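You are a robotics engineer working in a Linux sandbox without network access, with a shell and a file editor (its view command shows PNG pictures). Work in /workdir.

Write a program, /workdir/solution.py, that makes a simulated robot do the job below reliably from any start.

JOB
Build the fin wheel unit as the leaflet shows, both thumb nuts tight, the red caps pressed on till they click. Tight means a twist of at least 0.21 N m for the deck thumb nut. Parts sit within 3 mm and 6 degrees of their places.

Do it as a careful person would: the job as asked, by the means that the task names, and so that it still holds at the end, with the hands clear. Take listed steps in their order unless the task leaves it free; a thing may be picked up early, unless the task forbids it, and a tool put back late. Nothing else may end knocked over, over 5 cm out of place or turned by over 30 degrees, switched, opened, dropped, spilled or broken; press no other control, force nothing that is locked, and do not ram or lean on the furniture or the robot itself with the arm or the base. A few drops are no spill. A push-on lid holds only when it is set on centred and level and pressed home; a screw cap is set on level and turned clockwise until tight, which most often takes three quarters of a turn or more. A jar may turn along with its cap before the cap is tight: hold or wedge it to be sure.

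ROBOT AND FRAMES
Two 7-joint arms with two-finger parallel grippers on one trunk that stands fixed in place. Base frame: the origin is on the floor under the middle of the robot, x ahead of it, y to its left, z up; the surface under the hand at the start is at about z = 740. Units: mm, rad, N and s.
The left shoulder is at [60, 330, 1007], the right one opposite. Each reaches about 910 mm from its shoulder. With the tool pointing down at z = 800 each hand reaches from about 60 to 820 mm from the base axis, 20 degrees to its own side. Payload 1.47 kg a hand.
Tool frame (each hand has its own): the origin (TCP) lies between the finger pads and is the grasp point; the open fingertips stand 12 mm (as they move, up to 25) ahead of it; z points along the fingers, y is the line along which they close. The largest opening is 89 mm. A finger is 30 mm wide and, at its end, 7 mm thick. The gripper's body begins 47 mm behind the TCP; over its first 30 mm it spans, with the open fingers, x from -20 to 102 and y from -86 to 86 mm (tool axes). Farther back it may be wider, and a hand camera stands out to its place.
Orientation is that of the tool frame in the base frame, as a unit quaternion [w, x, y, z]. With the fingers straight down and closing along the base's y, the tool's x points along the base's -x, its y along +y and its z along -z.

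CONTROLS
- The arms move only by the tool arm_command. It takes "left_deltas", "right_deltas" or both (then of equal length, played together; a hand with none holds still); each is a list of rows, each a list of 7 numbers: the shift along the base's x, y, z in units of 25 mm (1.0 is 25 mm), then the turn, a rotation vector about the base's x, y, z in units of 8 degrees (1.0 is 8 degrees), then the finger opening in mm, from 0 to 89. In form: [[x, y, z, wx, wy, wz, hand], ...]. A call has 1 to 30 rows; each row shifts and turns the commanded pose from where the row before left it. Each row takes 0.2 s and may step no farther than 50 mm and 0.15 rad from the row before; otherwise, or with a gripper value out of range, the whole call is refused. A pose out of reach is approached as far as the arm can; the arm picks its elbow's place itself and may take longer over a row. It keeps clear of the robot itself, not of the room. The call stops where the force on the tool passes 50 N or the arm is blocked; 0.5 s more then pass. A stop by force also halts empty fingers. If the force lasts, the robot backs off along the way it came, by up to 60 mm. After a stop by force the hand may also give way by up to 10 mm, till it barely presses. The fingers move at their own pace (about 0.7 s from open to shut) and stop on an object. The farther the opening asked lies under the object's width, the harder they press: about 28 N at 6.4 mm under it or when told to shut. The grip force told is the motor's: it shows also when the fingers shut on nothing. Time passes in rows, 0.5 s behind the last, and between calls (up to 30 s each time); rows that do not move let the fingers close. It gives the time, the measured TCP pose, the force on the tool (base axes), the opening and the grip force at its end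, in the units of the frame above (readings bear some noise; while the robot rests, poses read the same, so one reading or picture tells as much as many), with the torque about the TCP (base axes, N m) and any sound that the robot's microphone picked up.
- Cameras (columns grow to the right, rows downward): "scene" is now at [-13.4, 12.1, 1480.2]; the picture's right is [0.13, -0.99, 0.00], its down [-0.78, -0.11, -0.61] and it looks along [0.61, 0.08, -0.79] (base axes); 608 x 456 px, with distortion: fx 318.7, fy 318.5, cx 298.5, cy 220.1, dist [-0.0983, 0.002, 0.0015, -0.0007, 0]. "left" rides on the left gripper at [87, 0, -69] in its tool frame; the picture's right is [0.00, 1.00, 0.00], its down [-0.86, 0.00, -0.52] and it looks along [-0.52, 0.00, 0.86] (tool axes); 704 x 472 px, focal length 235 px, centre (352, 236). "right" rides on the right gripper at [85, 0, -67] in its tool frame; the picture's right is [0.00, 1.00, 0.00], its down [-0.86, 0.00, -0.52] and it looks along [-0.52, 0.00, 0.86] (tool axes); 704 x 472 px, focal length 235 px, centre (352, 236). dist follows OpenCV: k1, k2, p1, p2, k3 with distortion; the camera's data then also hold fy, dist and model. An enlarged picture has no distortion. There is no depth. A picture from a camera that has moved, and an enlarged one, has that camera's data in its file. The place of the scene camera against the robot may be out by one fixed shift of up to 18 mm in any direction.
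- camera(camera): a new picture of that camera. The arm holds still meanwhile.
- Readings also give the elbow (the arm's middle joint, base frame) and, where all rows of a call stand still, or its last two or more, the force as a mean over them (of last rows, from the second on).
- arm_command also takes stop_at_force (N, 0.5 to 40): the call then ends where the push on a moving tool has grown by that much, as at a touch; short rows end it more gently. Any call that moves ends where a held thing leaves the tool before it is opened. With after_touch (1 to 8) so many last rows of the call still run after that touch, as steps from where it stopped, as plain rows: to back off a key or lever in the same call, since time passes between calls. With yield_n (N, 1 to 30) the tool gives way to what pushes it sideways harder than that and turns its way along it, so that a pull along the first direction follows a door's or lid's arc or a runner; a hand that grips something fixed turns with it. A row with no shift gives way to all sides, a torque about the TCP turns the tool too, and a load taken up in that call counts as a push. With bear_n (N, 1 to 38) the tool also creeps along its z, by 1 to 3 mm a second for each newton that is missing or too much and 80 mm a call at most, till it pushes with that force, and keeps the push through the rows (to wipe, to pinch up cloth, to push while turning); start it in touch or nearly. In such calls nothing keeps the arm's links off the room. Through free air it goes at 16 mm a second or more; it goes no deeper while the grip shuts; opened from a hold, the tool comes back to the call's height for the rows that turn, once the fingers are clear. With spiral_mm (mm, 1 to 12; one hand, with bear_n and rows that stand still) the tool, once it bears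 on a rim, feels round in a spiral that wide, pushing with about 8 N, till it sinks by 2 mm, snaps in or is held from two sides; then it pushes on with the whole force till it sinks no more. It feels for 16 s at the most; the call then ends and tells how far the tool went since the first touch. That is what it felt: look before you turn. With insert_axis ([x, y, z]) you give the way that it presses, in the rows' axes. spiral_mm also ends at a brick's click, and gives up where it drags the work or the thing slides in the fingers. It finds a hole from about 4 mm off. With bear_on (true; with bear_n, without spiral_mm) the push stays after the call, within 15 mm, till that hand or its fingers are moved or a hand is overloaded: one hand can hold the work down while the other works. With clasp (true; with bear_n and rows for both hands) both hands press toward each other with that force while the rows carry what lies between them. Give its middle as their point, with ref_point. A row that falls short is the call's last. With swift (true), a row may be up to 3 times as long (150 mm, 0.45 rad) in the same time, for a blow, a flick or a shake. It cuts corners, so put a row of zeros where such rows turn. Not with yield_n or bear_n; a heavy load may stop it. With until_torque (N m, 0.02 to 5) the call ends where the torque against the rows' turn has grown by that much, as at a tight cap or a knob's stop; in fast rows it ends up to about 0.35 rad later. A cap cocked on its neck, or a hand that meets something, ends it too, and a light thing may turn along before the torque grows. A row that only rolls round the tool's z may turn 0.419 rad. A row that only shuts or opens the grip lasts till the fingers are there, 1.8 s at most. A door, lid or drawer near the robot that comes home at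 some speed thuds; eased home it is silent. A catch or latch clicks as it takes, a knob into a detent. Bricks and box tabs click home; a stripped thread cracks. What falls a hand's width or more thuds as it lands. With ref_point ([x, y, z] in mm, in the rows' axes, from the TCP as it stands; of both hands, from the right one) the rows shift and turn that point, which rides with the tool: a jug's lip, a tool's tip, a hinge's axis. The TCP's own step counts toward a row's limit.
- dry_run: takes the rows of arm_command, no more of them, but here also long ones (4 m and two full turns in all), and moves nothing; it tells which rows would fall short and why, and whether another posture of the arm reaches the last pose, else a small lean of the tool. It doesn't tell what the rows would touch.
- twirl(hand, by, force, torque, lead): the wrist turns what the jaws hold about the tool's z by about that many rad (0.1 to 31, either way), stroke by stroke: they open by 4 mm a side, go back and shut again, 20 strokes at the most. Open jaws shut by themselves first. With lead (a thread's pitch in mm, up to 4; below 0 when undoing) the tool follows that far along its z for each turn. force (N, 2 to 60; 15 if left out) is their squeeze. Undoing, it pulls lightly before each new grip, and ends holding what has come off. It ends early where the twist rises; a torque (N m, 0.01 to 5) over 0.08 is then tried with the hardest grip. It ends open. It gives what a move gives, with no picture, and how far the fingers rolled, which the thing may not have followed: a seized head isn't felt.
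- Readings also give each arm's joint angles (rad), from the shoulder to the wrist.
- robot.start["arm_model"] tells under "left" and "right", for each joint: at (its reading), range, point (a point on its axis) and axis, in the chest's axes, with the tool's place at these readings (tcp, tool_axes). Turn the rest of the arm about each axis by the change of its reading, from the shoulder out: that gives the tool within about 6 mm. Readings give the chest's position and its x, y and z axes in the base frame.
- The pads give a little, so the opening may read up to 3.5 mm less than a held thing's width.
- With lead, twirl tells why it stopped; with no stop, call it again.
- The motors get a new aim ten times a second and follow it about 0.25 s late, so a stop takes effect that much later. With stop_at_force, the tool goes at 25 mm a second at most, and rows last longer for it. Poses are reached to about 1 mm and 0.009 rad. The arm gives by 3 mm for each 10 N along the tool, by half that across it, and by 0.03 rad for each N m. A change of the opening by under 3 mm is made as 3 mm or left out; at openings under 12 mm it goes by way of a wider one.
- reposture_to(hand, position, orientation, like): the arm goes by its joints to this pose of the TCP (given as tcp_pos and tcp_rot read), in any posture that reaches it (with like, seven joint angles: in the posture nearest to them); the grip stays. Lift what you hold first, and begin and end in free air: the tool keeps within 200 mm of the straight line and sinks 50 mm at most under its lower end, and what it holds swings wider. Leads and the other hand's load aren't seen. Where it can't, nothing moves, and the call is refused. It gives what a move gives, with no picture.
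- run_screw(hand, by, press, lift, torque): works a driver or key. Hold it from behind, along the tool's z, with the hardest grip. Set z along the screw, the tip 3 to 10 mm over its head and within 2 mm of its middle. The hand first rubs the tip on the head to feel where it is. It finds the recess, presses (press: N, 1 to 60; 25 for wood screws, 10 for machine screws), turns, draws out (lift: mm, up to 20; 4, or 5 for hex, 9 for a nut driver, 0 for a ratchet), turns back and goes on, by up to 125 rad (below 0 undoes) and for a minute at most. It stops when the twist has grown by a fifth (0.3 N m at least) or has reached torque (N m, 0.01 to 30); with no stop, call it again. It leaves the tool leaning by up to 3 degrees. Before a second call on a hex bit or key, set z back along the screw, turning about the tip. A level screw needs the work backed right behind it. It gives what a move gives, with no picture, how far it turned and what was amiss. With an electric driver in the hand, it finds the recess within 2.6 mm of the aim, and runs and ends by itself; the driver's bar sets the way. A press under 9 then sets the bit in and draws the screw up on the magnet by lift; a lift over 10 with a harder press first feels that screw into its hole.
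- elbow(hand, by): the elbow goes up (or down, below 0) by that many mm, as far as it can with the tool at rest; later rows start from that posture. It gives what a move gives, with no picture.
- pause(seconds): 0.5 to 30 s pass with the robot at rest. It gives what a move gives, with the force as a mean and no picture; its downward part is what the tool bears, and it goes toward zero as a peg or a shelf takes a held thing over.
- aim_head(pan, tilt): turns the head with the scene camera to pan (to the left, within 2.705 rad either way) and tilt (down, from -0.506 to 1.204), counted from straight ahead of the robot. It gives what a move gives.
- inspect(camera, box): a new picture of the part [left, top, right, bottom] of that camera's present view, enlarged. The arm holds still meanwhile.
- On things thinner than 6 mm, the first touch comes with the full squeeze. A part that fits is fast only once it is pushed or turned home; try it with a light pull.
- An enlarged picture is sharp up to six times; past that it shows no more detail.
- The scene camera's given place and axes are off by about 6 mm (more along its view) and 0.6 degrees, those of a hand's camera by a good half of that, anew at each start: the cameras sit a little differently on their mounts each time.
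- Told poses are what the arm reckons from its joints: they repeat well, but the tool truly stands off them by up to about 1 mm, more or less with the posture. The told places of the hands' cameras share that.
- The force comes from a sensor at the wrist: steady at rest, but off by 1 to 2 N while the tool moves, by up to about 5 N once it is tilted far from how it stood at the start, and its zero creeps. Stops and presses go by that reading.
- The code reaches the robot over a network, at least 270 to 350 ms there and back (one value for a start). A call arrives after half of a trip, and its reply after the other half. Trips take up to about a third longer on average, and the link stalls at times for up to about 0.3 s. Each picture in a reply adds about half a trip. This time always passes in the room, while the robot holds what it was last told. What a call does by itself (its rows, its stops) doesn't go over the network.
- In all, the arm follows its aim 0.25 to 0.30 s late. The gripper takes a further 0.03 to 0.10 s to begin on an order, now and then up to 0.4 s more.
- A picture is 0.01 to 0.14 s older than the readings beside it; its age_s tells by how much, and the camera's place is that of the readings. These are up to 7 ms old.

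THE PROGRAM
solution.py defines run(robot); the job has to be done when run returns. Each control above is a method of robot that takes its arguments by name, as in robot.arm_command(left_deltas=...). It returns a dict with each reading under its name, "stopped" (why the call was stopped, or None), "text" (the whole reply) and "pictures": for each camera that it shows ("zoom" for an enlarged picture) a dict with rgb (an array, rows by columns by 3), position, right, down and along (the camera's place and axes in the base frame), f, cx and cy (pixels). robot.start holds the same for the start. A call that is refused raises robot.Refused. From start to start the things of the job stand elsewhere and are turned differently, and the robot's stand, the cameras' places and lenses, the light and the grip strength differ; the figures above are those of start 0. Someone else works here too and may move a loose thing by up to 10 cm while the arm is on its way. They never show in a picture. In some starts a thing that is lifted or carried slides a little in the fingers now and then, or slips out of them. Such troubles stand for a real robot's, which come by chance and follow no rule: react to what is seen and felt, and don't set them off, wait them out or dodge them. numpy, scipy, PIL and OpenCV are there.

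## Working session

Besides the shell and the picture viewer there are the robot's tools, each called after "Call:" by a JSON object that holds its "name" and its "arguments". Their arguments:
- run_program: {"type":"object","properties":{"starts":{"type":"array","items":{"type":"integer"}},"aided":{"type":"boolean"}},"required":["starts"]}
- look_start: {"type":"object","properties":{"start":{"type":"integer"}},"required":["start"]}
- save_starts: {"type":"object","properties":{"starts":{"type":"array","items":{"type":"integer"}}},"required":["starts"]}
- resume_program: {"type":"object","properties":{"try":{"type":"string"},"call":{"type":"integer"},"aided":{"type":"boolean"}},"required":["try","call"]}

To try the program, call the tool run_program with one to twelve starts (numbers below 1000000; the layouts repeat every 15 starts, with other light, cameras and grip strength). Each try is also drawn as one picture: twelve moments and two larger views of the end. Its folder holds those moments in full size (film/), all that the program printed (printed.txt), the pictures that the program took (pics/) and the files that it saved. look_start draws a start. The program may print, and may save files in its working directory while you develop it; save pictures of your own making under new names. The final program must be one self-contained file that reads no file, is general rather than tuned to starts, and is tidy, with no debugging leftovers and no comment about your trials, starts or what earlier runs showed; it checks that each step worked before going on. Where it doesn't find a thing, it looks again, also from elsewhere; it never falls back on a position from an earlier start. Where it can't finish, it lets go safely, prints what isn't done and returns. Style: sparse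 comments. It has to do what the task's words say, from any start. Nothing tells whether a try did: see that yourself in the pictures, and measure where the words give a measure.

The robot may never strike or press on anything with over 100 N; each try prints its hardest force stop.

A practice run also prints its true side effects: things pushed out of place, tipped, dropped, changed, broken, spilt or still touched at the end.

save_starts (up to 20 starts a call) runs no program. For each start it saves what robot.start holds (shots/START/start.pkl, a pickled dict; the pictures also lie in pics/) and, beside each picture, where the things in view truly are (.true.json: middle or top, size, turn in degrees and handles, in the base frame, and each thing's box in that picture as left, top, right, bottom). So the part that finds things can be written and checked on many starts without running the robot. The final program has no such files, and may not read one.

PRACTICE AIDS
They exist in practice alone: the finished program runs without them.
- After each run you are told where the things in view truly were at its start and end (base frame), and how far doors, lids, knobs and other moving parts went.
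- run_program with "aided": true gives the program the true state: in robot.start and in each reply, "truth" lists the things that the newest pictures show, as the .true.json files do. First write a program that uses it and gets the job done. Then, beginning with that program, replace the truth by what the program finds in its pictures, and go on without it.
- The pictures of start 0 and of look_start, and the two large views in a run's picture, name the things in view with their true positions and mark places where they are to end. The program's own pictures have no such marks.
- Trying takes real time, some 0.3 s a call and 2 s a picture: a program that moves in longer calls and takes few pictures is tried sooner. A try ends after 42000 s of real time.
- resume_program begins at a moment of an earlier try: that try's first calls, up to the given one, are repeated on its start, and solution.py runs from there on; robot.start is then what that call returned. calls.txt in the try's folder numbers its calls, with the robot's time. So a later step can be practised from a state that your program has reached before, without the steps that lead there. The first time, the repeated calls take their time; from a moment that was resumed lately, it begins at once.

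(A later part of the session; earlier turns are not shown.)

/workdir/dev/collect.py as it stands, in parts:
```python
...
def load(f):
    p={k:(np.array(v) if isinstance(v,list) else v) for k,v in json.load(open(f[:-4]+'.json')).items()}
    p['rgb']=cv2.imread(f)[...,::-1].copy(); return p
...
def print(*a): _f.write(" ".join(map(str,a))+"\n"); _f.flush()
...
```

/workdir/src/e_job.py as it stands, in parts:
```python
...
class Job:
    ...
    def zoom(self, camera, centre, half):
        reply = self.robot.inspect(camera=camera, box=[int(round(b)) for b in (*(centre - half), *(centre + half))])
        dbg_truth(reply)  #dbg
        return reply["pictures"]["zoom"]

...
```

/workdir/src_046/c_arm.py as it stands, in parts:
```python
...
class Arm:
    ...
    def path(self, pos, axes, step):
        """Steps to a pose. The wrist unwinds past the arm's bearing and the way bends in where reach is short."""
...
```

```bash
cd /workdir && cat src/a_head.py src/c_arm.py src/d_plan.py
```

```text
"""Builds the fin wheel unit: idler, drive gears, deck plate, thumb nuts, wheels and caps.

Lengths are in mm. A pose is a position and a 3 x 3 matrix whose columns are its axes.
A part's origin is the middle of its underside.
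"""
from dataclasses import dataclass, field
from functools import cached_property
from itertools import product

import cv2
import numpy as np
from scipy.spatial.transform import Rotation

UP = np.array([0.0, 0.0, 1.0])
TABLE_Z = 740.0


class Trouble(Exception):
    """A step went wrong, or things are not as they were seen."""


# ---------------------------------------------------------------- geometry

def turn(vector):
    return Rotation.from_rotvec(vector).as_matrix()


def turn_of(matrix):
    return Rotation.from_matrix(matrix).as_rotvec()


def spin(degrees):
    return turn(UP * np.radians(degrees))


def wrap(angle, period=360.0):
    return (angle + period / 2) % period - period / 2


def heading(vector):
    return np.degrees(np.arctan2(vector[1], vector[0]))


def unit(v):
    return v / np.maximum(np.linalg.norm(v, axis=-1, keepdims=True), 1e-9)


def apart(a, b):
    return float(np.hypot(a[0] - b[0], a[1] - b[1]))


def at_height(point, z):
    return np.array([point[0], point[1], z], float)


def lean_of(axes):
    return np.degrees(np.arccos(np.clip(axes[2, 2], -1, 1)))


def tool_axes(yaw, tilt=0.0):
    """Fingers down, the camera toward the heading yaw, the fingertips swung that way by tilt."""
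    return spin(yaw) @ turn([0, -np.radians(tilt), 0]) @ np.diag([1.0, -1.0, -1.0])


# ---------------------------------------------------------------- arms

OPEN = 89.0
TIGHT, NUT_TORQUE, STROKE_GAIN = 0.21, 0.31, 0.025     # N m: asked for, aimed at, added by a slow stroke
ARM_LENGTH, WRIST_BACK, WRIST_SIDE = 648.0, 247.0, 76.0
FINGER_SECTIONS = (0, 7.5, 0, 14), (0, 12, 14, 28), (0, 16, 28, 42), (2, 30, 42, 58), (0, 44, 58, 85)
PALM, LENS_BRACKET, FLANGE = np.array([((-22, -46, -80), (22, 46, -47)), ((22, -28, -110), (120, 28, -54)),
                                       ((-58, -50, -130), (58, 50, -77))])


def tip_ahead(opening):
    return float(np.interp(opening, [0, 10, 28, 40, 49, 55, 70, 89],
                           [24.5, 25.2, 25.2, 24.2, 23.0, 22.0, 18.8, 12.3]))


def finger_boxes(opening):
    """Boxes (low and high corner, tool frame) that hold the fingers and their links."""
    tip, half = tip_ahead(opening), opening / 2
    boxes = []
    for inner, outer, front, back in FINGER_SECTIONS:
        for side in (1, -1):
            ys = sorted((side * (half + inner), side * (half + outer)))
            boxes.append((np.array([-15, ys[0], tip - back]), np.array([15, ys[1], tip - front])))
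    return boxes


class Arm:
    def __init__(self, robot, side):
        self.robot, self.side = robot, side
        self.sign = 1 if side == "left" else -1
        start = robot.start
        self.shoulder = np.array(start["chest position"]) + start["arm_model"][side]["point"][0]
        self.opening = OPEN
        self.mount = np.zeros(6)
        self.base = None                 # as this arm reckons it
        self.held = self.source = None   # the held part in the tool frame, and as it stood on the table
        self.reach = ARM_LENGTH
        self.parked = self.clicked = False
        self.read(start)
        self.aim, self.aim_axes = self.pos, self.axes
        self.lens = (start["pictures"][side]["position"] - self.pos) @ self.axes
        self.lens_axes = self.axes.T @ np.column_stack([start["pictures"][side][k] for k in ("right", "down", "along")])

    def read(self, reply):
        w, x, y, z = reply[self.side + "_tcp_rot"]
        self.axes = Rotation.from_quat([x, y, z, w]).as_matrix()
        self.pos = np.array(reply[self.side + "_tcp_pos"], float)
        self.force = np.array(reply[self.side + "_ft_force"], float)
        self.torque = np.array(reply[self.side + "_ft_torque"], float)
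        self.width = reply[self.side + "_gripper_width"]
        self.joints = reply[self.side + "_joint angles"]
        self.clicked |= any(sound in reply["text"] for sound in ("snap", "click"))
        return reply

    def point(self, local):
        return self.pos + self.axes @ local

    def camera(self):
        return self.point(self.lens + self.lens_axes @ self.mount[:3]), self.axes @ self.lens_axes

    def viewpoint(self, target, roll=0.0, more_tilt=0.0):
        """A pose in reach and clear of the table from which the camera sees the target."""
        for tilt in range(5, 60, 3):
            axes = tool_axes(self.bearing(target), tilt + more_tilt) @ spin(roll)
            pos = target - axes @ (self.lens + 200 * turn([0, np.radians(-20), 0]) @ UP)
            pos[2] = max(pos[2], TABLE_Z + 130)
            if self.spare_reach(pos, axes) > 15:
                break
        return pos, axes

    def bearing(self, pos):
        return heading(pos - self.shoulder)

    def spare_reach(self, pos, axes):
        """How far the arm could still stretch at this pose."""
        back = pos - WRIST_BACK * axes[:, 2] - self.shoulder
        along = back @ axes[:, 2]
        across = np.linalg.norm(back - along * axes[:, 2])
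        return self.reach - np.hypot(along, across - WRIST_SIDE)

    def send(self, steps, **options):
        """Plays (shift, rotation vector) steps and keeps track of the commanded pose. Tells if a touch ended them."""
        for first in range(0, len(steps), 30):
            chunk = steps[first:first + 30]
            rows = [[*map(float, np.divide(shift, 25)), *map(float, np.degrees(rot) / 8), float(self.opening)]
                    for shift, rot in chunk]
            reply = self.read(self.robot.arm_command(**{self.side + "_deltas": rows}, **options))
            if 'heard' in reply['text'] and 'snap' not in reply['text']: dbg('  HEARD', dbg_text(reply), self.pos)  #dbg
            if 'out of reach' in reply['text']: dbg('  SHORT', dbg_text(reply), self.pos)  #dbg
            if reply['stopped'] and 'as much as was asked' not in reply['stopped']: dbg('  STOP', reply['stopped'], self.pos)  #dbg
            stopped, way = reply["stopped"], np.sum([shift for shift, _ in chunk], axis=0)
            if self.held and ("left the tool" in str(stopped) or self.width < self.held.shape.grip - 8):
                name, self.held = self.held.shape.name, None
                self.trust_reading(1.0)
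                raise Trouble(f"the {name} slipped out")
            if stopped and "stop_at_force" not in options:
                self.trust_reading(1.0)
                raise Trouble(f"the {self.side} arm was stopped: {stopped}")
            if stopped:
                self.aim = self.aim + unit(way) * (unit(way) @ (self.pos - self.aim))
                self.trust_reading(0.0)
                return True
            self.aim = self.aim + way
            for _, rot in chunk:
                self.aim_axes = turn(rot) @ self.aim_axes
            self.trust_reading(0.0 if options else 0.25)
        return False

    def trust_reading(self, share):
        """Draws the reckoned commanded pose toward the measured one; all the way where they disagree."""
        if np.linalg.norm(self.force) > 6 and share < 1:
            return
        if not self.is_at(self.aim, self.aim_axes, 5, 1.5):
            if share < 1: dbg('  OFF', self.pos - self.aim, np.degrees(turn_of(self.axes @ self.aim_axes.T)))  #dbg
            share = 1.0
        self.aim = self.aim + share * (self.pos - self.aim)
        self.aim_axes = turn(share * turn_of(self.axes @ self.aim_axes.T)) @ self.aim_axes

    def fingers(self, opening, **options):
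        self.opening = min(max(opening, 0.0), OPEN)
        self.send([(np.zeros(3), np.zeros(3))], **options)

    def shut_gently(self):
        """Shuts the fingers bit by bit and gives way where the thing between them bears on something."""
        zero = self.force
        while self.opening > max(self.width - 7, 0):
            self.fingers(self.opening - 3.5, stop_at_force=30)
            if np.linalg.norm(self.force - zero) > 6:
                self.shift(0.2 * (self.force - zero), step=3)
        self.fingers(0)

    def shift(self, by, step=25.0, **options):
        n = max(1, int(np.ceil(np.linalg.norm(by) / step)))
        return self.send([(np.divide(by, n), np.zeros(3))] * n, **options)

    def path(self, pos, axes, step):
        """Steps to a pose. The wrist unwinds past the arm's bearing and the way bends in where reach is short."""
        yaw0, yaw1 = heading(self.aim_axes[:, 1]) + 90, heading(axes[:, 1]) + 90
        wound = self.bearing(self.aim) + self.sign * np.clip(np.degrees(self.joints[6]), -90, 90)
        yaw0 = wound + wrap(yaw0 - wound)
        yaw1 = self.bearing(pos) + wrap(yaw1 - self.bearing(pos))
        rest = spin(-yaw0) @ self.aim_axes
        swing = turn_of(spin(-yaw1) @ axes @ rest.T)
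        angle = np.radians(abs(yaw1 - yaw0)) + np.linalg.norm(swing)
        n = max(1, int(np.ceil(max(np.linalg.norm(pos - self.aim) / step, angle / 0.14))))
        poses = [(self.aim, self.aim_axes)]
        for k in np.arange(1, n + 1) / n:
            p = self.aim + k * (pos - self.aim)
            a = spin(yaw0 + k * (yaw1 - yaw0)) @ turn(k * swing) @ rest
            short = min(self.spare_reach(p, a), 0.0) if k < 1 else 0.0
            poses.append((p + 1.2 * short * unit(at_height(p - self.shoulder, 0)), a))
        steps = []
        for (p0, a0), (p1, a1) in zip(poses, poses[1:]):
            parts = int(np.linalg.norm(p1 - p0) // 48) + 1
            steps += [((p1 - p0) / parts, turn_of(a1 @ a0.T) / parts)] * parts
        return steps

    def move(self, pos, axes=None, step=35.0, **options):
        return self.send(self.path(np.asarray(pos, float), self.aim_axes if axes is None else axes, step), **options)

    def is_at(self, pos, axes, mm, degrees):
        off = np.degrees(np.linalg.norm(turn_of(axes @ self.axes.T)))
        return np.linalg.norm(pos - self.pos) < mm and off < degrees

    def twirl(self, **options):
        stopped = self.read(self.robot.twirl(hand=self.side, **options))["stopped"]
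        dbg('  twirl', self.pos, stopped, dbg_nuts(self))  #dbg
        self.opening = self.width
        self.trust_reading(1.0)
        return stopped or ""

    def wring(self):
        """One slow clockwise stroke with the hardest grip on an upright thing. Gives the twists read on the way."""
        self.move(self.aim, tool_axes(self.bearing(self.aim) + 45))
        opening, zero, twists = self.opening, self.torque[2], []
        self.fingers(0)
        while len(twists) < 9 and min(twists[-2:], default=0) < NUT_TORQUE:
            self.send([(np.zeros(3), -np.radians(1) * UP)] * 10)
            twists.append(self.torque[2] - zero)
        self.fingers(opening)
        dbg('  twist', np.array(twists), zero, self.force, dbg_nuts(self))  #dbg
        return twists

    def twisted(self):
        """The shoulder is on its way round to the end of its first joint."""
        return abs(self.joints[0]) > (2.0 if self.joints[1] > 0 else 1.1)

    def untwist(self):
        """Takes the posture with the upper arm upright, which is also out of the head's view."""
        x, y, z, w = Rotation.from_matrix(self.aim_axes).as_quat()
        like = [-self.sign * np.radians(self.bearing(self.aim)), 0, 0, 2.1, 0, 1.1, 0]
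        try:
            self.read(self.robot.reposture_to(hand=self.side, position=list(map(float, self.aim)),
                                              orientation=list(map(float, (w, x, y, z))), like=list(map(float, like))))
            self.trust_reading(1.0)
        except self.robot.Refused as refusal:
            print("The arm keeps its posture:", refusal)
        dbg('UNTWIST', self.side, self.joints)  #dbg
# ---------------------------------------------------------------- planning grips

PLAY = 5.0
TILTS = (0, 6, 12, 18, 24, 30, 36, 42, 48)
TURNOVER_TILTS = (-30, -15, 0, 15, 30, 45, 60)
CARRY_Z = TABLE_Z + 92
LEAFLET_LEAN = 0.27


def hand_points(opening):
    """Points on the hand's outside, in the tool frame."""
    points = []
    for k, (low, high) in enumerate(finger_boxes(opening) + [PALM, LENS_BRACKET, FLANGE]):
        step = 5 if k < 6 else 10
        grid = np.array(list(product(*(np.linspace(a, b, int((b - a) // step) + 2) for a, b in zip(low, high)))))
        points.append(grid[(np.isclose(grid, low) | np.isclose(grid, high)).sum(1) >= 1 + (k < 10)])
        points.append(grid[np.isclose(grid[:, 2], high[2])])
    return np.unique(np.vstack(points), axis=0)


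def grip_pose(part, yaw, tilt):
    """The tool's pose on a standing part. A tilted hand takes it with the lower corner of its pads."""
    axes, corner = part.axes @ tool_axes(yaw - part.yaw, tilt), 8 * min(1, tilt / 25)
    height = part.shape.tips + (15 - corner) * np.sin(np.radians(tilt))
    return part.point(UP * height) - axes @ (-corner, 0, tip_ahead(part.shape.grip)), axes


class Room:
    """What the hand has to keep clear of: things, and the walls that stand behind the free mat."""

    def __init__(self, things, table, outside, base):
        self.things, self.table, self.base = things, table, base
        self.edge_gap = cv2.distanceTransform((~outside).astype(np.uint8), cv2.DIST_L2, 5) * table.CELL
        walls = outside & (table.xy[..., 0] > base.pos[0] + 90)
        self.wall_gap = cv2.distanceTransform((~walls).astype(np.uint8), cv2.DIST_L2, 5) * table.CELL

    def clearance(self, points):
        """The least gap for each row of a batch of point sets that differ in x and y only."""
        at_leaflet = abs(points[..., 1] - self.base.pos[1]) < 280
        leaning = (at_leaflet * LEAFLET_LEAN * (points[..., 2] - TABLE_Z))[..., None] * (1, 0, 0)
        gaps = self.wall_gap[self.table.cell(points - leaning)].min(1) - 5
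        for thing in self.things:
            low = points[:, points[0, :, 2] < thing.pos[2] + thing.shape.height + 12]
            if low.size and thing.gap(low[:, ::7]).min() < 40:
                gaps = np.minimum(gaps, thing.gap(low).min(1))
        return gaps

    def hand_gap(self, pos, axes, opening):
        return self.clearance((pos + hand_points(opening) @ axes.T)[None])[0]

    def space(self, part, spots):
        """The gap that the part would have, standing at each of these spots."""
        points = spots[:, None] + part.shape.footprint @ spin(part.yaw).T
        return np.min([thing.gap(points).min(1) for thing in self.things], axis=0)

    def free_spots(self, part, wanted=50):
        """The part standing at places on the table that have room for it, the best first."""
        spots = np.array(list(product(range(460, 641, 20), range(-460, 461, 20), [TABLE_Z])))
        edge = self.edge_gap[self.table.cell(spots[:, None] + part.shape.footprint @ spin(part.yaw).T)].min(1)
        gaps = self.space(part, spots)
        order = np.argsort(0.1 * abs(spots[:, 1]) - np.minimum(gaps, wanted) - np.minimum(edge, wanted))
        return [Part(part.shape, spots[k], spin(part.yaw)) for k in order if gaps[k] > 8 and edge[k] > 40]

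    @staticmethod
    def reaches(arm, pos, axes, margin):
        """The arm gets to this pose and to carrying height above it."""
        spare = [arm.spare_reach(p, axes) for p in (pos, at_height(pos, max(pos[2], CARRY_Z + 40)))]
        return margin < min(spare) < 400 and abs(wrap(heading(axes[:, 1]) + 90 - arm.bearing(pos))) < 130

    def ease(self, arm, part, yaws, tilt):
        """How good it is to hold the part where it stands, for each yaw; -inf where it can't be done."""
        poses = [grip_pose(part, yaw, tilt) for yaw in yaws]
        lift = UP * max(CARRY_Z - part.pos[2], 0)
        spare = np.array([min(arm.spare_reach(p, a), arm.spare_reach(p + lift, a)) for p, a in poses])
        roll = abs(wrap(np.asarray(yaws) - arm.bearing(part.pos)))
        fine = (spare > 6) & (roll < 130)
        scores = np.full(len(yaws), -np.inf)
        if fine.any():
            hand = hand_points(part.shape.grip + 2 * PLAY)
            gap = self.clearance(np.array([p + hand @ a.T for (p, a), ok in zip(poses, fine) if ok]))
            scores[fine] = np.where(gap > 1.0, -12 / (np.clip(gap, 0, 12) + 1), -np.inf)
        return scores - 0.008 * roll - 12 / np.clip(spare, 1, 40)


@dataclass
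class Grip:
    arm: Arm
    part: Part
    tilt: float
    yaw: float
    turned: float     # by how much the part is turned on its way
    score: float


def plan_grip(room, arms, part, seat, tilts, match_spin):
    """The best way to take the part and to set it on the seat, or None."""
    period = part.shape.period if match_spin else 0
    yaws = part.yaw + np.array([0, 180]) if part.shape is PLATE else np.arange(-180, 180, 4.0)
    turns = seat.yaw - part.yaw + np.arange(0, 360, period) if period else np.arange(0, 360, 4.0)
    best = None
    for arm, tilt in product(arms, tilts):
        if best and best.score > -2.5 - 0.07 * tilt:
            continue
        taking = room.ease(arm, part, yaws, tilt)
        if not np.isfinite(taking).any():
            continue
        ends, index = np.unique(np.round(wrap(yaws[:, None] + turns), 3), return_inverse=True)
        setting = room.ease(arm, seat, ends, tilt)[index.reshape(len(yaws), -1)]
        scores = taking[:, None] + setting - 0.07 * tilt - 0.6 * arm.parked
        i, j = np.unravel_index(scores.argmax(), scores.shape)
        if np.isfinite(scores[i, j]) and (best is None or scores[i, j] > best.score):
            best = Grip(arm, part, tilt, yaws[i], wrap(turns[j]), scores[i, j])
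    return best


@dataclass
class Turnover:
    arm: Arm
    take: tuple       # the tool's pose on the fallen part
    put: tuple        # and where it sets it down
    opening: float
    result: Part


def plan_turnover(room, arms, part, spots, failed):
    """The best way to take a fallen part by its widest ring and set it down more upright, or just elsewhere.

    A large ring is pinched near its top where the pads face it. failed: closing lines that were tried in vain.
    """
    shape, axis, lean, corners = part.shape, part.axes[:, 2], lean_of(part.axes), np.vstack(part.outlines())
    radius, bottom, top = max(shape.solids, key=lambda solid: solid[2])[2:]
    options = []
    holds = [(tilt, 0) for tilt in TURNOVER_TILTS] + [(0, 9), (0, -9)]
    for yaw, (tilt, aside), play in product(heading(axis) + np.arange(0, 360, 15), holds, (6, 3.5)):
        axes, slope = tool_axes(yaw, tilt), np.radians(abs(tilt))
        skew, target = np.arcsin(min(abs(axis @ axes[:, 1]), 1)), part.point(UP * (bottom + top) / 2)
        if skew > 0.9 and radius > 20:
            target = target + (radius - 6) * unit(UP - axis[2] * axis)
        width = 2 * abs((corners[corners[:, 2] > target[2] - 12] - target) @ axes[:, 1]).max()
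        bite = min((target[2] - part.bottom - 1.5) / (np.cos(slope) + np.sin(slope)), 8)
        pos = target - axes @ (np.sign(tilt) * (bite - 15) + aside, 0, tip_ahead(width) - bite)
        opening = min(width + 2 * play, OPEN)
        able = [arm for arm in arms if room.reaches(arm, pos, axes, 6)]
        gap = room.hand_gap(pos, axes, opening) if able and bite > 3 else 0
        for arm, later in product(able if gap > 1 else (), TURNOVER_TILTS if skew < 0.2 else [tilt]):
            held = part.seen_from(Part(None, pos, axes))
            result = held.carried_by(Part(None, np.zeros(3), tool_axes(0, later)))
            tips = np.array([[15, 0, tip_ahead(width)], [-15, 0, tip_ahead(width)]]) @ tool_axes(0, later).T
            drop, after = max(result.bottom - tips[:, 2].min(), 0), lean_of(result.axes)
            if after < (10 if shape is NUT else 44):
                cost = 0.03 * after + 0.6 * drop
            elif lean > 135 and after < 105:
                cost = 12 + 0.05 * after + 0.6 * drop
            elif later == tilt:
                cost = 30
            else:
                continue
            cost += 8 * np.sin(2 * skew) + 12 / (min(gap, 12) + 1) + 8 / bite + 0.02 * (abs(tilt) + abs(later))
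            cost += 0.008 * abs(wrap(yaw - arm.bearing(pos))) + 0.6 * arm.parked + 0.2 * abs(aside) + 20 / play
            cost += 25 * sum(abs(line @ axes[:, 1]) > 0.93 for line in failed)
            options.append((cost, arm, (pos, axes), opening, held, later, min(result.bottom, tips[:, 2].min())))
    for _, arm, take, opening, held, later, lowest in sorted(options, key=lambda option: option[0]):
        for spot, roll in product(spots[:60], (0, 30, -30, 60, -60)):
            axes = tool_axes(arm.bearing(spot.pos) + roll, later)
            pos = at_height(spot.pos - axes @ held.middle, TABLE_Z - lowest)
            if room.reaches(arm, pos, axes, 15) and room.hand_gap(pos, axes, opening) > 10:
                return Turnover(arm, take, (pos, axes), opening, held.carried_by(Part(None, pos, axes)))
    return None
```

View /workdir/runs/047_start1024/film.png

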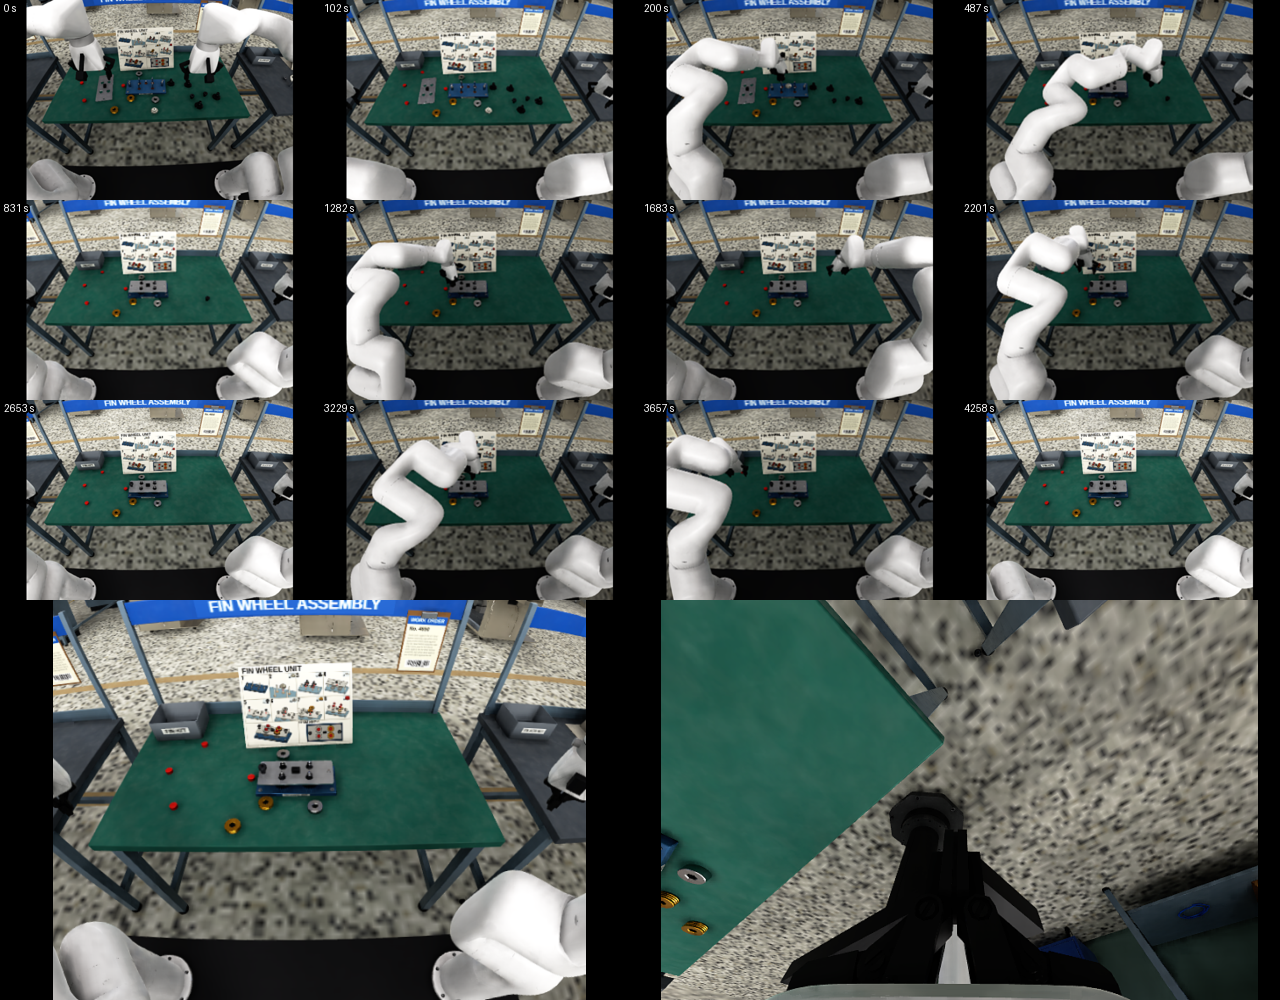

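```bash
cd /workdir && ls runs/047_start1024/film runs/047_start1024/pics | head -30; grep -n "right" runs/047_start1024/calls.txt | cut -c1-200 | head -5; sed -n 1,5p runs/047_start1024/calls.txt | cut -c1-300; awk '{print NR": "$0}' runs/047_start1024/calls.txt | cut -c1-170 | sed -n '330,340p'
```

```text
runs/047_start1024/film:
00_0s.png
01_102s.png
02_200s.png
03_487s.png
04_831s.png
05_1282s.png
06_1683s.png
07_2201s.png
08_2653s.png
09_3229s.png
10_3657s.png
11_4258s.png

runs/047_start1024/pics:
000_left.json
000_left.png
000_right.json
000_right.png
000_scene.json
000_scene.png
011_scene.json
011_scene.png
012_zoom.json
012_zoom.png
013_zoom.json
013_zoom.png
014_zoom.json
014_zoom.png
017_zoom.json
1 6.8 s arm_command
2 8.7 s arm_command
3 15.6 s arm_command
4 17.5 s arm_command
5 20.1 s arm_command
330: 330 760.9 s arm_command
331: 331 765.3 s arm_command
332: 332 768.6 s arm_command
333: 333 769.1 s inspect
334: 334 773.6 s arm_command
335: 335 777.5 s arm_command
336: 336 778.0 s inspect
337: 337 780.7 s arm_command
338: 338 783.0 s arm_command
339: 339 783.5 s inspect
340: 340 785.4 s arm_command
```

```bash
cd /workdir && awk '{printf "%s:%s:%s ", $1,$2,substr($4,1,4)}' runs/047_start1024/calls.txt | tr ' ' '\n' | sed -n '270,520p' | grep -v "arm_" | tr '\n' ' '; echo; ls runs/047_start1024/pics | grep png | tr '\n' ' ' | cut -c1-3000; ls runs | tail -15; cat dev/common.py | head -60
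```

```text
270:615.5:insp 273:621.9:insp 276:631.6:insp 278:634.8:insp 281:640.2:insp 284:645.8:insp 287:654.8:insp 290:660.3:insp 293:666.2:insp 295:674.1:insp 297:677.7:insp 299:681.5:insp 302:695.1:insp 305:702.0:insp 308:707.5:insp 311:713.1:insp 314:723.2:insp 317:728.6:insp 320:733.7:insp 323:743.7:insp 326:750.0:insp 329:755.3:insp 333:769.1:insp 336:778.0:insp 339:783.5:insp 342:788.8:insp 344:794.6:insp 347:799.4:insp 350:804.1:insp 352:812.4:insp 355:817.1:insp 358:822.2:insp 361:835.2:insp 363:839.2:insp 366:843.8:insp 369:849.3:insp 371:856.0:insp 374:861.3:insp 377:866.0:insp 379:872.3:insp 382:878.7:insp 389:894.2:aim_ 390:894.8:came 391:895.6:insp 392:896.4:insp 393:897.1:insp 396:904.5:insp 400:916.2:insp 402:919.3:insp 404:923.2:insp 424:977.0:insp 426:980.1:insp 428:984.0:insp 448:1038.7:insp 450:1041.8:insp 452:1044.8:insp 454:1049.8:insp 457:1055.9:insp 463:1067.6:insp 470:1090.0:insp 473:1096.0:insp 480:1108.9:insp 484:1178.6:twir 485:1239.5:twir 486:1281.7:twir 
000_left.png 000_right.png 000_scene.png 011_scene.png 012_zoom.png 013_zoom.png 014_zoom.png 017_zoom.png 019_zoom.png 022_zoom.png 024_zoom.png 031_zoom.png 033_zoom.png 036_zoom.png 038_zoom.png 044_scene.png 045_zoom.png 046_zoom.png 047_zoom.png 050_zoom.png 054_zoom.png 059_scene.png 060_zoom.png 061_zoom.png 062_zoom.png 066_zoom.png 070_zoom.png 072_zoom.png 075_zoom.png 077_zoom.png 081_zoom.png 090_zoom.png 099_zoom.png 1000_zoom.png 1002_zoom.png 1004_zoom.png 1007_zoom.png 1010_zoom.png 1013_zoom.png 1017_zoom.png 1021_zoom.png 1026_zoom.png 102_zoom.png 1030_zoom.png 1033_zoom.png 1035_zoom.png 1038_zoom.png 1041_zoom.png 1044_zoom.png 1047_zoom.png 1049_zoom.png 1052_zoom.png 1055_zoom.png 1058_zoom.png 1061_zoom.png 1064_zoom.png 1066_zoom.png 1068_zoom.png 106_zoom.png 1070_zoom.png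 1073_zoom.png 1076_zoom.png 1079_zoom.png 1083_zoom.png 1086_zoom.png 1089_zoom.png 1092_zoom.png 1095_zoom.png 1098_zoom.png 1101_zoom.png 1104_zoom.png 1106_zoom.png 1109_zoom.png 1112_zoom.png 1114_zoom.png 1117_zoom.png 1120_zoom.png 1123_zoom.png 1125_zoom.png 1128_zoom.png 1131_zoom.png 1134_scene.png 1135_zoom.png 1136_zoom.png 1137_zoom.png 1140_zoom.png 1144_zoom.png 1147_zoom.png 114_zoom.png 1150_zoom.png 1153_zoom.png 1156_zoom.png 1158_zoom.png 1162_zoom.png 1165_zoom.png 1168_zoom.png 1170_zoom.png 1172_zoom.png 1175_zoom.png 1178_zoom.png 1181_zoom.png 1185_zoom.png 1189_zoom.png 1193_zoom.png 1198_zoom.png 1201_zoom.png 1203_zoom.png 1206_zoom.png 1209_zoom.png 1212_zoom.png 1215_zoom.png 1217_zoom.png 1220_zoom.png 1223_zoom.png 1227_zoom.png 1230_zoom.png 1233_zoom.png 1236_zoom.png 1238_zoom.png 1240_zoom.png 1243_zoom.png 1246_zoom.png 1249_zoom.png 1252_zoom.png 1255_zoom.png 1259_zoom.png 1262_zoom.png 1265_zoom.png 1267_zoom.png 126_zoom.png 1270_zoom.png 1273_zoom.png 1275_zoom.png 1278_zoom.png 1281_zoom.png 1283_zoom.png 1286_zoom.png 1289_zoom.png 1292_zoom.png 1294_zoom.png 1297_zoom.png 1300_zoom.png 1302_zoom.png 1305_zoom.png 1308_zoom.png 1312_scene.png 1313_zoom.png 1314_zoom.png 1315_zoom.png 1318_zoom.png 1322_zoom.png 1325_zoom.png 1328_zoom.png 132_zoom.png 1330_zoom.png 1333_zoom.png 1336_zoom.png 1338_zoom.png 1341_zoom.png 1344_zoom.png 1346_zoom.png 1348_zoom.png 1351_zoom.png 1354_zoom.png 1357_zoom.png 135_zoom.png 1361_zoom.png 1365_zoom.png 1369_zoom.png 1373_zoom.png 1376_zoom.png 1379_zoom.png 1383_zoom.png 1386_zoom.png 1390_zoom.png 1393_zoom.png 1395_zoom.png 1398_zoom.png 1401_zoom.png 1404_zoom.png 1407_zoom.png 1410_zoom.png 1412_zoom.png 1414_zoom.png 1416_zoom.png 1419_zoom.png 1422_zoom.png 1425_zoom.png 1428_zoom.png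 1431_zoom.png 1434_zoom.png 1437_zoom.png 1439_zoom.png 1442_zoom.png 1445_zoom.png 1448_zoom.png 144_zoom.png 1451_zoom.png 1454_zoom.png 1457_zoom.png 1459_zoom.png 1462_zoom.png 1466_zoom.png 1468_zoom.png 1471_zoom.png 1474_zoom.png 1477_zoom.png 1479_zoom.png 1482_zoom.png 1485_zoom.png 1487_zoom.png 1490_zoom.png 1493_zoom.png 1496_scene.png 1497_zoom.png 1498_zoom.png 1499_zoo
046_start1020
046_start1021
046_start1022
047_start1023
047_start1024
047_start1025
047_start1026
047_start1027
047_start1028
047_start1029
047_start1030
047_start1031
047_start1032
047_start1033
047_start1034
import pickle,glob,sys,time,json
for f in sorted(glob.glob('/workdir/src/*.py')): exec(compile(open(f).read(),f,'exec'),globals())
def dbg(*a): pass
dbg_pic=dbg_true=dbg_truth=dbg_keep=dbg_text=dbg
NAME={'drive gear':GEAR,'idler gear':IDLER,'pulling wheel':GREY_WHEEL,'sealing wheel':GOLD_WHEEL,'deck thumb nut':NUT,'wheel cap':CAP,'deck plate':PLATE}
def mkview(l,mount=np.zeros(6)): return View(l['pic'],mount,(l['pos'],l['axes'],l['opening']) if l['cam']!='scene' else None)
def overlay(view,parts,zoom=2,half=None,others=(),gamma=.6):
    im=(255*(np.clip(view.image,0,255)[...,::-1]/255.)**gamma).astype('u1'); im=cv2.resize(im,None,fx=zoom,fy=zoom,interpolation=cv2.INTER_CUBIC)
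    for p in parts:
        uv=(view.project(p.point(p.shape.edges[unhidden(view,p,others),:3]))+.5)*zoom-.5
        for u in uv: cv2.circle(im,(int(u[0]*16),int(u[1]*16)),12,(0,0,255) if p.shape is not CAP else (255,255,0),-1,cv2.LINE_AA,4)
    if half:
        c=(view.project(parts[0].point(UP*parts[0].shape.height/2))*zoom); r=int(half*view.scale(parts[0].pos)*zoom)
        im=cv2.resize(cv2.getRectSubPix(im,(2*r,2*r),(float(c[0]),float(c[1]))),(380,380),interpolation=cv2.INTER_AREA)
    return im
def sheet(ims,n,path):
    ims=list(ims)
    while len(ims)%n: ims.append(ims[0]*0)
    cv2.imwrite(path,np.vstack([np.hstack(ims[i:i+n]) for i in range(0,len(ims),n)]))
np.set_printoptions(precision=2,suppress=True,linewidth=200)
def classim(view):
    m=view.colours(); im=np.zeros(view.image.shape,'u1')
    for k,c in dict(red=(0,0,255),gold=(0,190,255),blue=(255,80,0),green=(0,110,0),light=(255,255,255),dark=(30,30,30)).items(): im[m[k]]=c
    return im
BYNAME={s.name:s for s in SMALL_PARTS+[PLATE]}
def kept(pattern):
    for f in sorted(glob.glob(f'/workdir/runs/{pattern}/views.pkl')):
        with open(f,'rb') as h:
            while True:
                try: d=pickle.load(h)
                except EOFError: break
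                v=View.__new__(View); v.pos,v.axes,v.f,v.centre=d['cam']; v.image=d['rgb'].astype('f4'); v.size=np.array(v.image.shape[1::-1]); v.hand=d['hand']
                d['view']=v; d['run']=f.split('/')[-2]; d['part']=Part(BYNAME[d['name']],d['pos'],d['axes'],d['fit']); yield d
def loadpic(path):
    j=json.load(open(path[:-4]+'.json')); j={k:(np.array(v) if isinstance(v,list) else v) for k,v in j.items()}
    j['rgb']=cv2.imread(path)[...,::-1].copy(); return j
dbg_exam=dbg_nuts=dbg
BYNAME['base']=BASE
def exams(pattern):
    for f in sorted(glob.glob(f'/workdir/runs/{pattern}/exam.pkl')):
        with open(f,'rb') as h:
            while True:
                try: d=pickle.load(h)
                except EOFError: break
                vs=[]
                for x in d['views']:
                    v=View.__new__(View); v.pos,v.axes,v.f,v.centre=x['cam']; v.image=x['rgb'].astype('f4'); v.size=np.array(v.image.shape[1::-1]); v.hand=x['hand']; vs.append(v)
                d['views']=vs; d['run']=f.split('/')[-2]; d['shape']=BYNAME[d['name']]; d['known']=[Part(BYNAME[n],p,a) for n,p,a in d['known']]
                d['part']=Part(d['shape'],*d['found'])
                out=np.unpackbits(d['outside'])[:np.prod(d['oshape'])].reshape(d['oshape'])>0
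                def beyond(points,out=out,low=d['low']):
                    i=np.clip(np.round((points[...,:2]-low)/2).astype(int),0,np.array(out.shape)-1); return out[i[...,0],i[...,1]]
                d['beyond']=beyond; yield d
def outline_im(view,part,half=45,size=260,base=None):
    im=(255*(np.clip(view.image,0,255)[...,::-1]/255.)**.6).astype('u1') if base is None else base
    m=np.zeros(im.shape[:2],'u1')
    for b in part.outlines(): cv2.fillConvexPoly(m,cv2.convexHull((view.project(b)*8).astype('i4')),1,shift=3)
    im=im.copy(); cv2.drawContours(im,cv2.findContours(m,cv2.RETR_EXTERNAL,cv2.CHAIN_APPROX_NONE)[0],-1,(255,0,255),1)
    c=view.project(part.middle); r=int(half*view.scale(part.middle))
    return cv2.resize(cv2.getRectSubPix(im,(2*r,2*r),(float(c[0]),float(c[1]))),(size,size),interpolation=cv2.INTER_CUBIC)
```

```bash
cd /workdir && cat > dev/t35.py <<'E'
import cv2,glob,sys,numpy as np,os
run,a,b=sys.argv[1],int(sys.argv[2]),int(sys.argv[3])
fs=sorted([f for f in glob.glob(f'runs/{run}/pics/*.png') if a<=int(os.path.basename(f).split('_')[0])<=b],key=lambda f:int(os.path.basename(f).split('_')[0]))
ims=[]
for f in fs:
    im=cv2.resize(cv2.imread(f),(260,175),interpolation=cv2.INTER_AREA); im=(255*(im/255.)**.65).astype('u1')
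    cv2.putText(im,os.path.basename(f).split('_')[0],(3,14),0,.5,(0,255,255),1); ims.append(im)
while len(ims)%6: ims.append(ims[0]*0)
cv2.imwrite('dev/o.png',np.vstack([np.hstack(ims[i:i+6]) for i in range(0,len(ims),6)]))
print(len(fs))
E
python3 dev/t35.py 047_start1024 388 482
```

```text
27
```

View /workdir/dev/o.png

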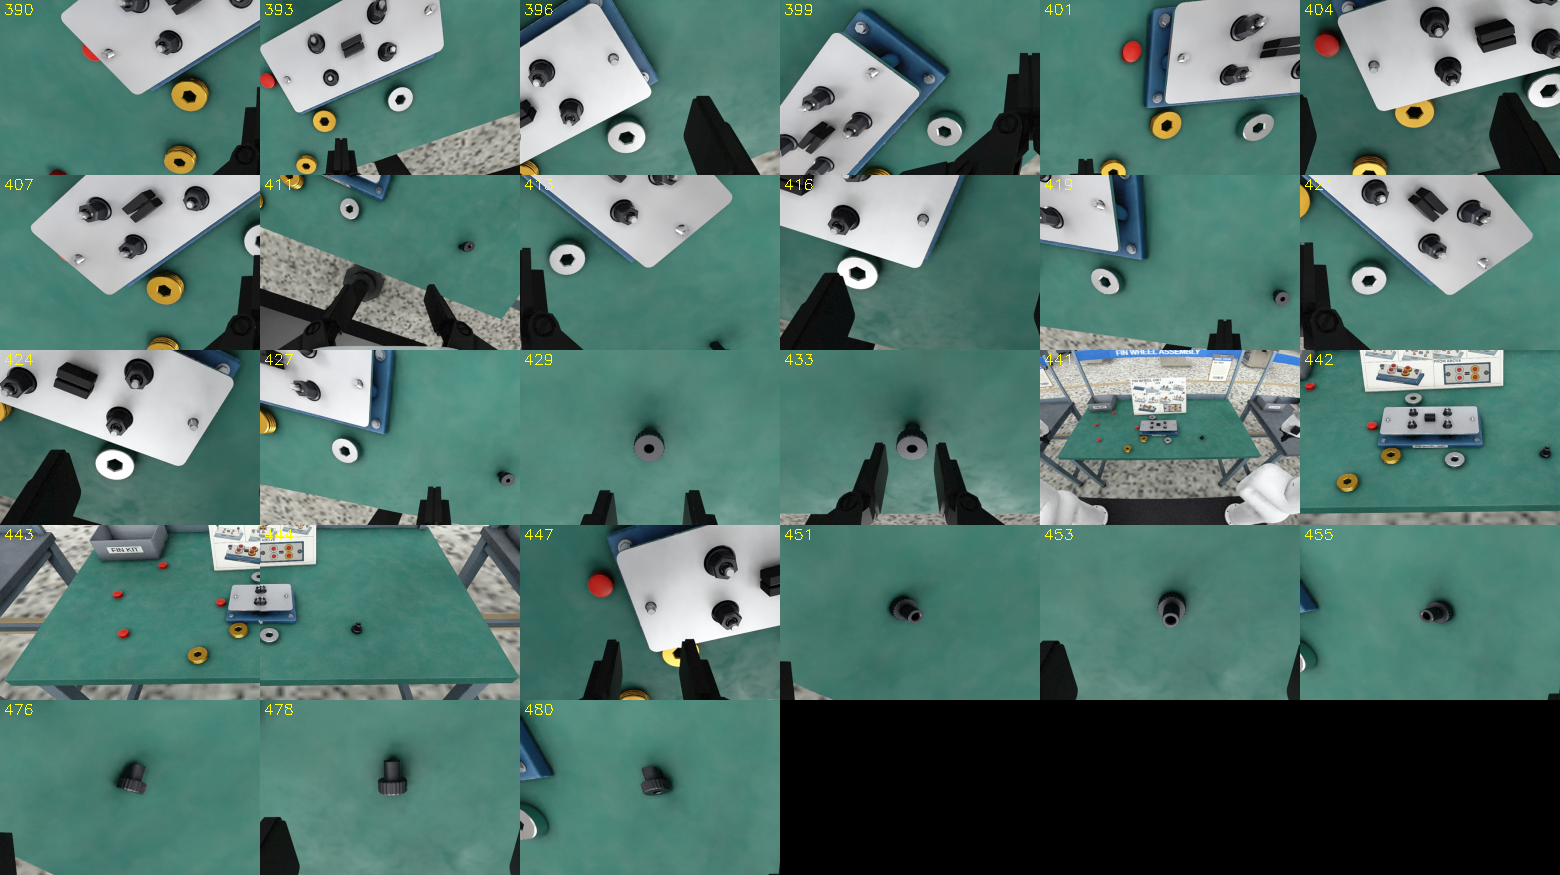

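```bash
cd /workdir && python3 dev/t35.py 047_start1024 215 320
```

```text
32
```

View /workdir/dev/o.png

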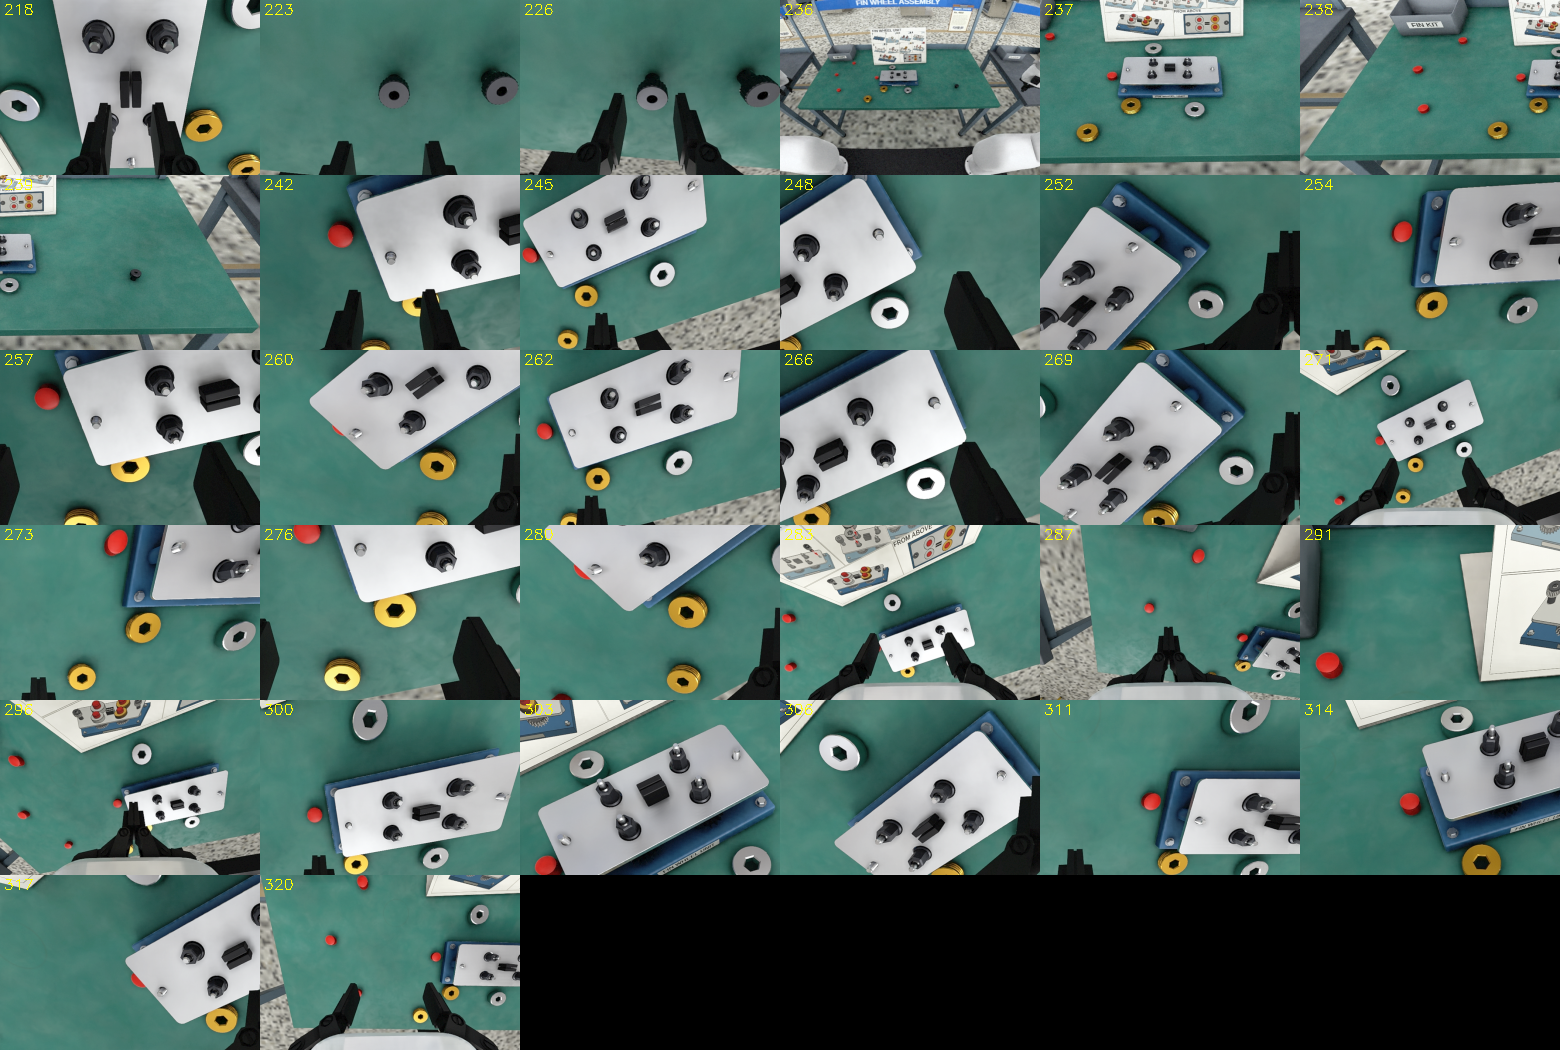

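```bash
cd /workdir && python3 - <<'E'
import cv2,numpy as np,json,glob,os
fs=sorted(glob.glob('runs/047_start1024/pics/*zoom.json'),key=lambda f:int(os.path.basename(f).split('_')[0]))
j=json.load(open('runs/047_start1024/pics/411_zoom.json')); print(j)
a=cv2.imread('runs/047_start1024/pics/411_zoom.png'); print(a.shape)
a=(255*(a/255.)**.45).astype('u1')
f=cv2.imread('runs/047_start1024/film.png')[600:1000,660:1260]; f=(255*(f/255.)**.45).astype('u1')
f=cv2.resize(f,(a.shape[1],a.shape[0]))
cv2.imwrite('dev/o.png',np.hstack([a,f]))
E
python3 dev/t35.py 047_start1024 321 388 >/dev/null; cp dev/o.png dev/o2.png; python3 - <<'E'
import cv2,numpy as np
a=cv2.imread('/workdir/runs/047_start1024/pics/411_zoom.png')
a=(255*(a/255.)**.45).astype('u1')
f=cv2.imread('/workdir/runs/047_start1024/film.png')[600:1000,660:1260]; f=(255*(f/255.)**.45).astype('u1')
f=cv2.resize(f,(a.shape[1],a.shape[0]))
cv2.imwrite('/workdir/dev/o.png',np.hstack([a,f]))
E
```

```text
{'position': [506.0, -148.2, 1011.7], 'right': [0.3741, -0.9274, 0.0031], 'down': [-0.9108, -0.3667, 0.1894], 'along': [-0.1745, -0.0737, -0.9819], 'f': 239.8, 'cx': 355.1, 'cy': 240.6, 'age_s': 0.042}
(472, 704, 3)
```

View /workdir/dev/o.png

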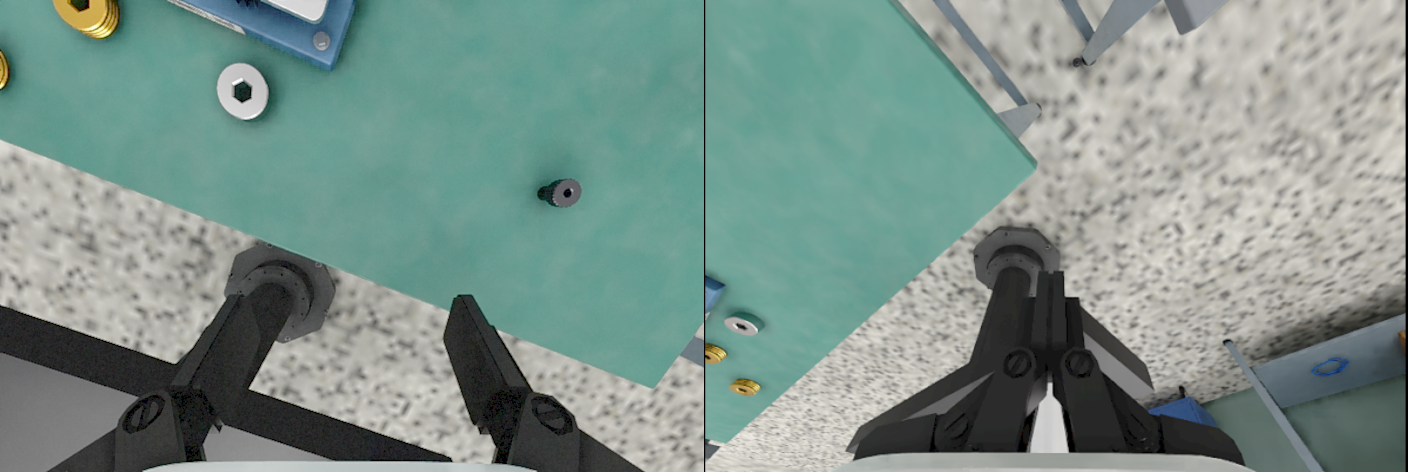

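```bash
cd /workdir && python3 - <<'E'
import json,glob,os
L=[l.split() for l in open('runs/047_start1024/calls.txt')]
fs=sorted(glob.glob('runs/047_start1024/pics/*.json'),key=lambda f:int(os.path.basename(f).split('_')[0]))
fs=[f for f in fs if not f.endswith('.true.json') and not os.path.basename(f).startswith('000')]
ins=[l for l in L if l[3] in('inspect','camera')]
print(len(fs),len(ins))
for f,l in zip(fs,ins):
    n=int(os.path.basename(f).split('_')[0])
    if 205<n<243 or 425<n<443: print(n,l,json.load(open(f))['position'])
print([' '.join(l) for l in L[178:200]])
E
sed -n 283,297p src/e_job.py
```

```text
574 574
213 ['176', '410.8', 's', 'inspect'] [676.3, -36.4, 933.5]
218 ['181', '422.8', 's', 'inspect'] [675.6, -35.2, 926.6]
223 ['185', '434.4', 's', 'inspect'] [654.4, -233.9, 940.8]
226 ['188', '440.9', 's', 'inspect'] [655.7, -234.8, 872.4]
236 ['197', '463.0', 's', 'camera'] [-8.0, -0.1, 1486.0]
237 ['198', '463.9', 's', 'inspect'] [-8.0, -0.1, 1486.0]
238 ['199', '464.8', 's', 'inspect'] [-8.0, -0.1, 1486.0]
239 ['200', '465.8', 's', 'inspect'] [-8.0, -0.1, 1486.0]
242 ['203', '473.8', 's', 'inspect'] [758.2, 137.2, 946.4]
427 ['377', '866.0', 's', 'inspect'] [651.8, -173.6, 987.1]
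429 ['379', '872.3', 's', 'inspect'] [675.7, -342.2, 940.8]
433 ['382', '878.7', 's', 'inspect'] [672.7, -339.0, 872.0]
441 ['390', '894.8', 's', 'camera'] [-8.0, -0.1, 1486.0]
442 ['391', '895.6', 's', 'inspect'] [-8.0, -0.1, 1486.0]
['179 420.4 s arm_command', '180 422.2 s arm_command', '181 422.8 s inspect', '182 425.2 s arm_command', '183 429.9 s arm_command', '184 433.6 s arm_command', '185 434.4 s inspect', '186 436.3 s arm_command', '187 440.3 s arm_command', '188 440.9 s inspect', '189 442.8 s arm_command', '190 445.7 s arm_command', '191 447.3 s arm_command', '192 449.9 s arm_command', '193 453.0 s arm_command', '194 454.7 s arm_command', '195 460.5 s arm_command', '196 462.4 s aim_head', '197 463.0 s camera', '198 463.9 s inspect', '199 464.8 s inspect', '200 465.8 s inspect']
        self.lower(arm, pos + above, axes, 8, 8)
        self.sight_part(arm, part, 3)
        pos, axes = grip_pose(part, grip.yaw, grip.tilt)
        arm.move(pos + above, axes, step=5)
        self.lower(arm, pos, axes, 3, 6)
        arm.fingers(0)
        dbg('  shut', arm.width, arm.pos - pos, arm.force, np.round(arm.joints[:3], 1))  #dbg
        if not -4.5 < arm.width - part.shape.grip < 2:
            arm.fingers(part.shape.grip + 2 * PLAY)
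            raise Trouble("the grip missed")
        arm.held = part.seen_from(arm)
        arm.held.pos[1] -= arm.held.middle[1]
        arm.source = part if part.pos[2] < TABLE_Z + 5 else None

    def pose_for(self, arm, part):
```

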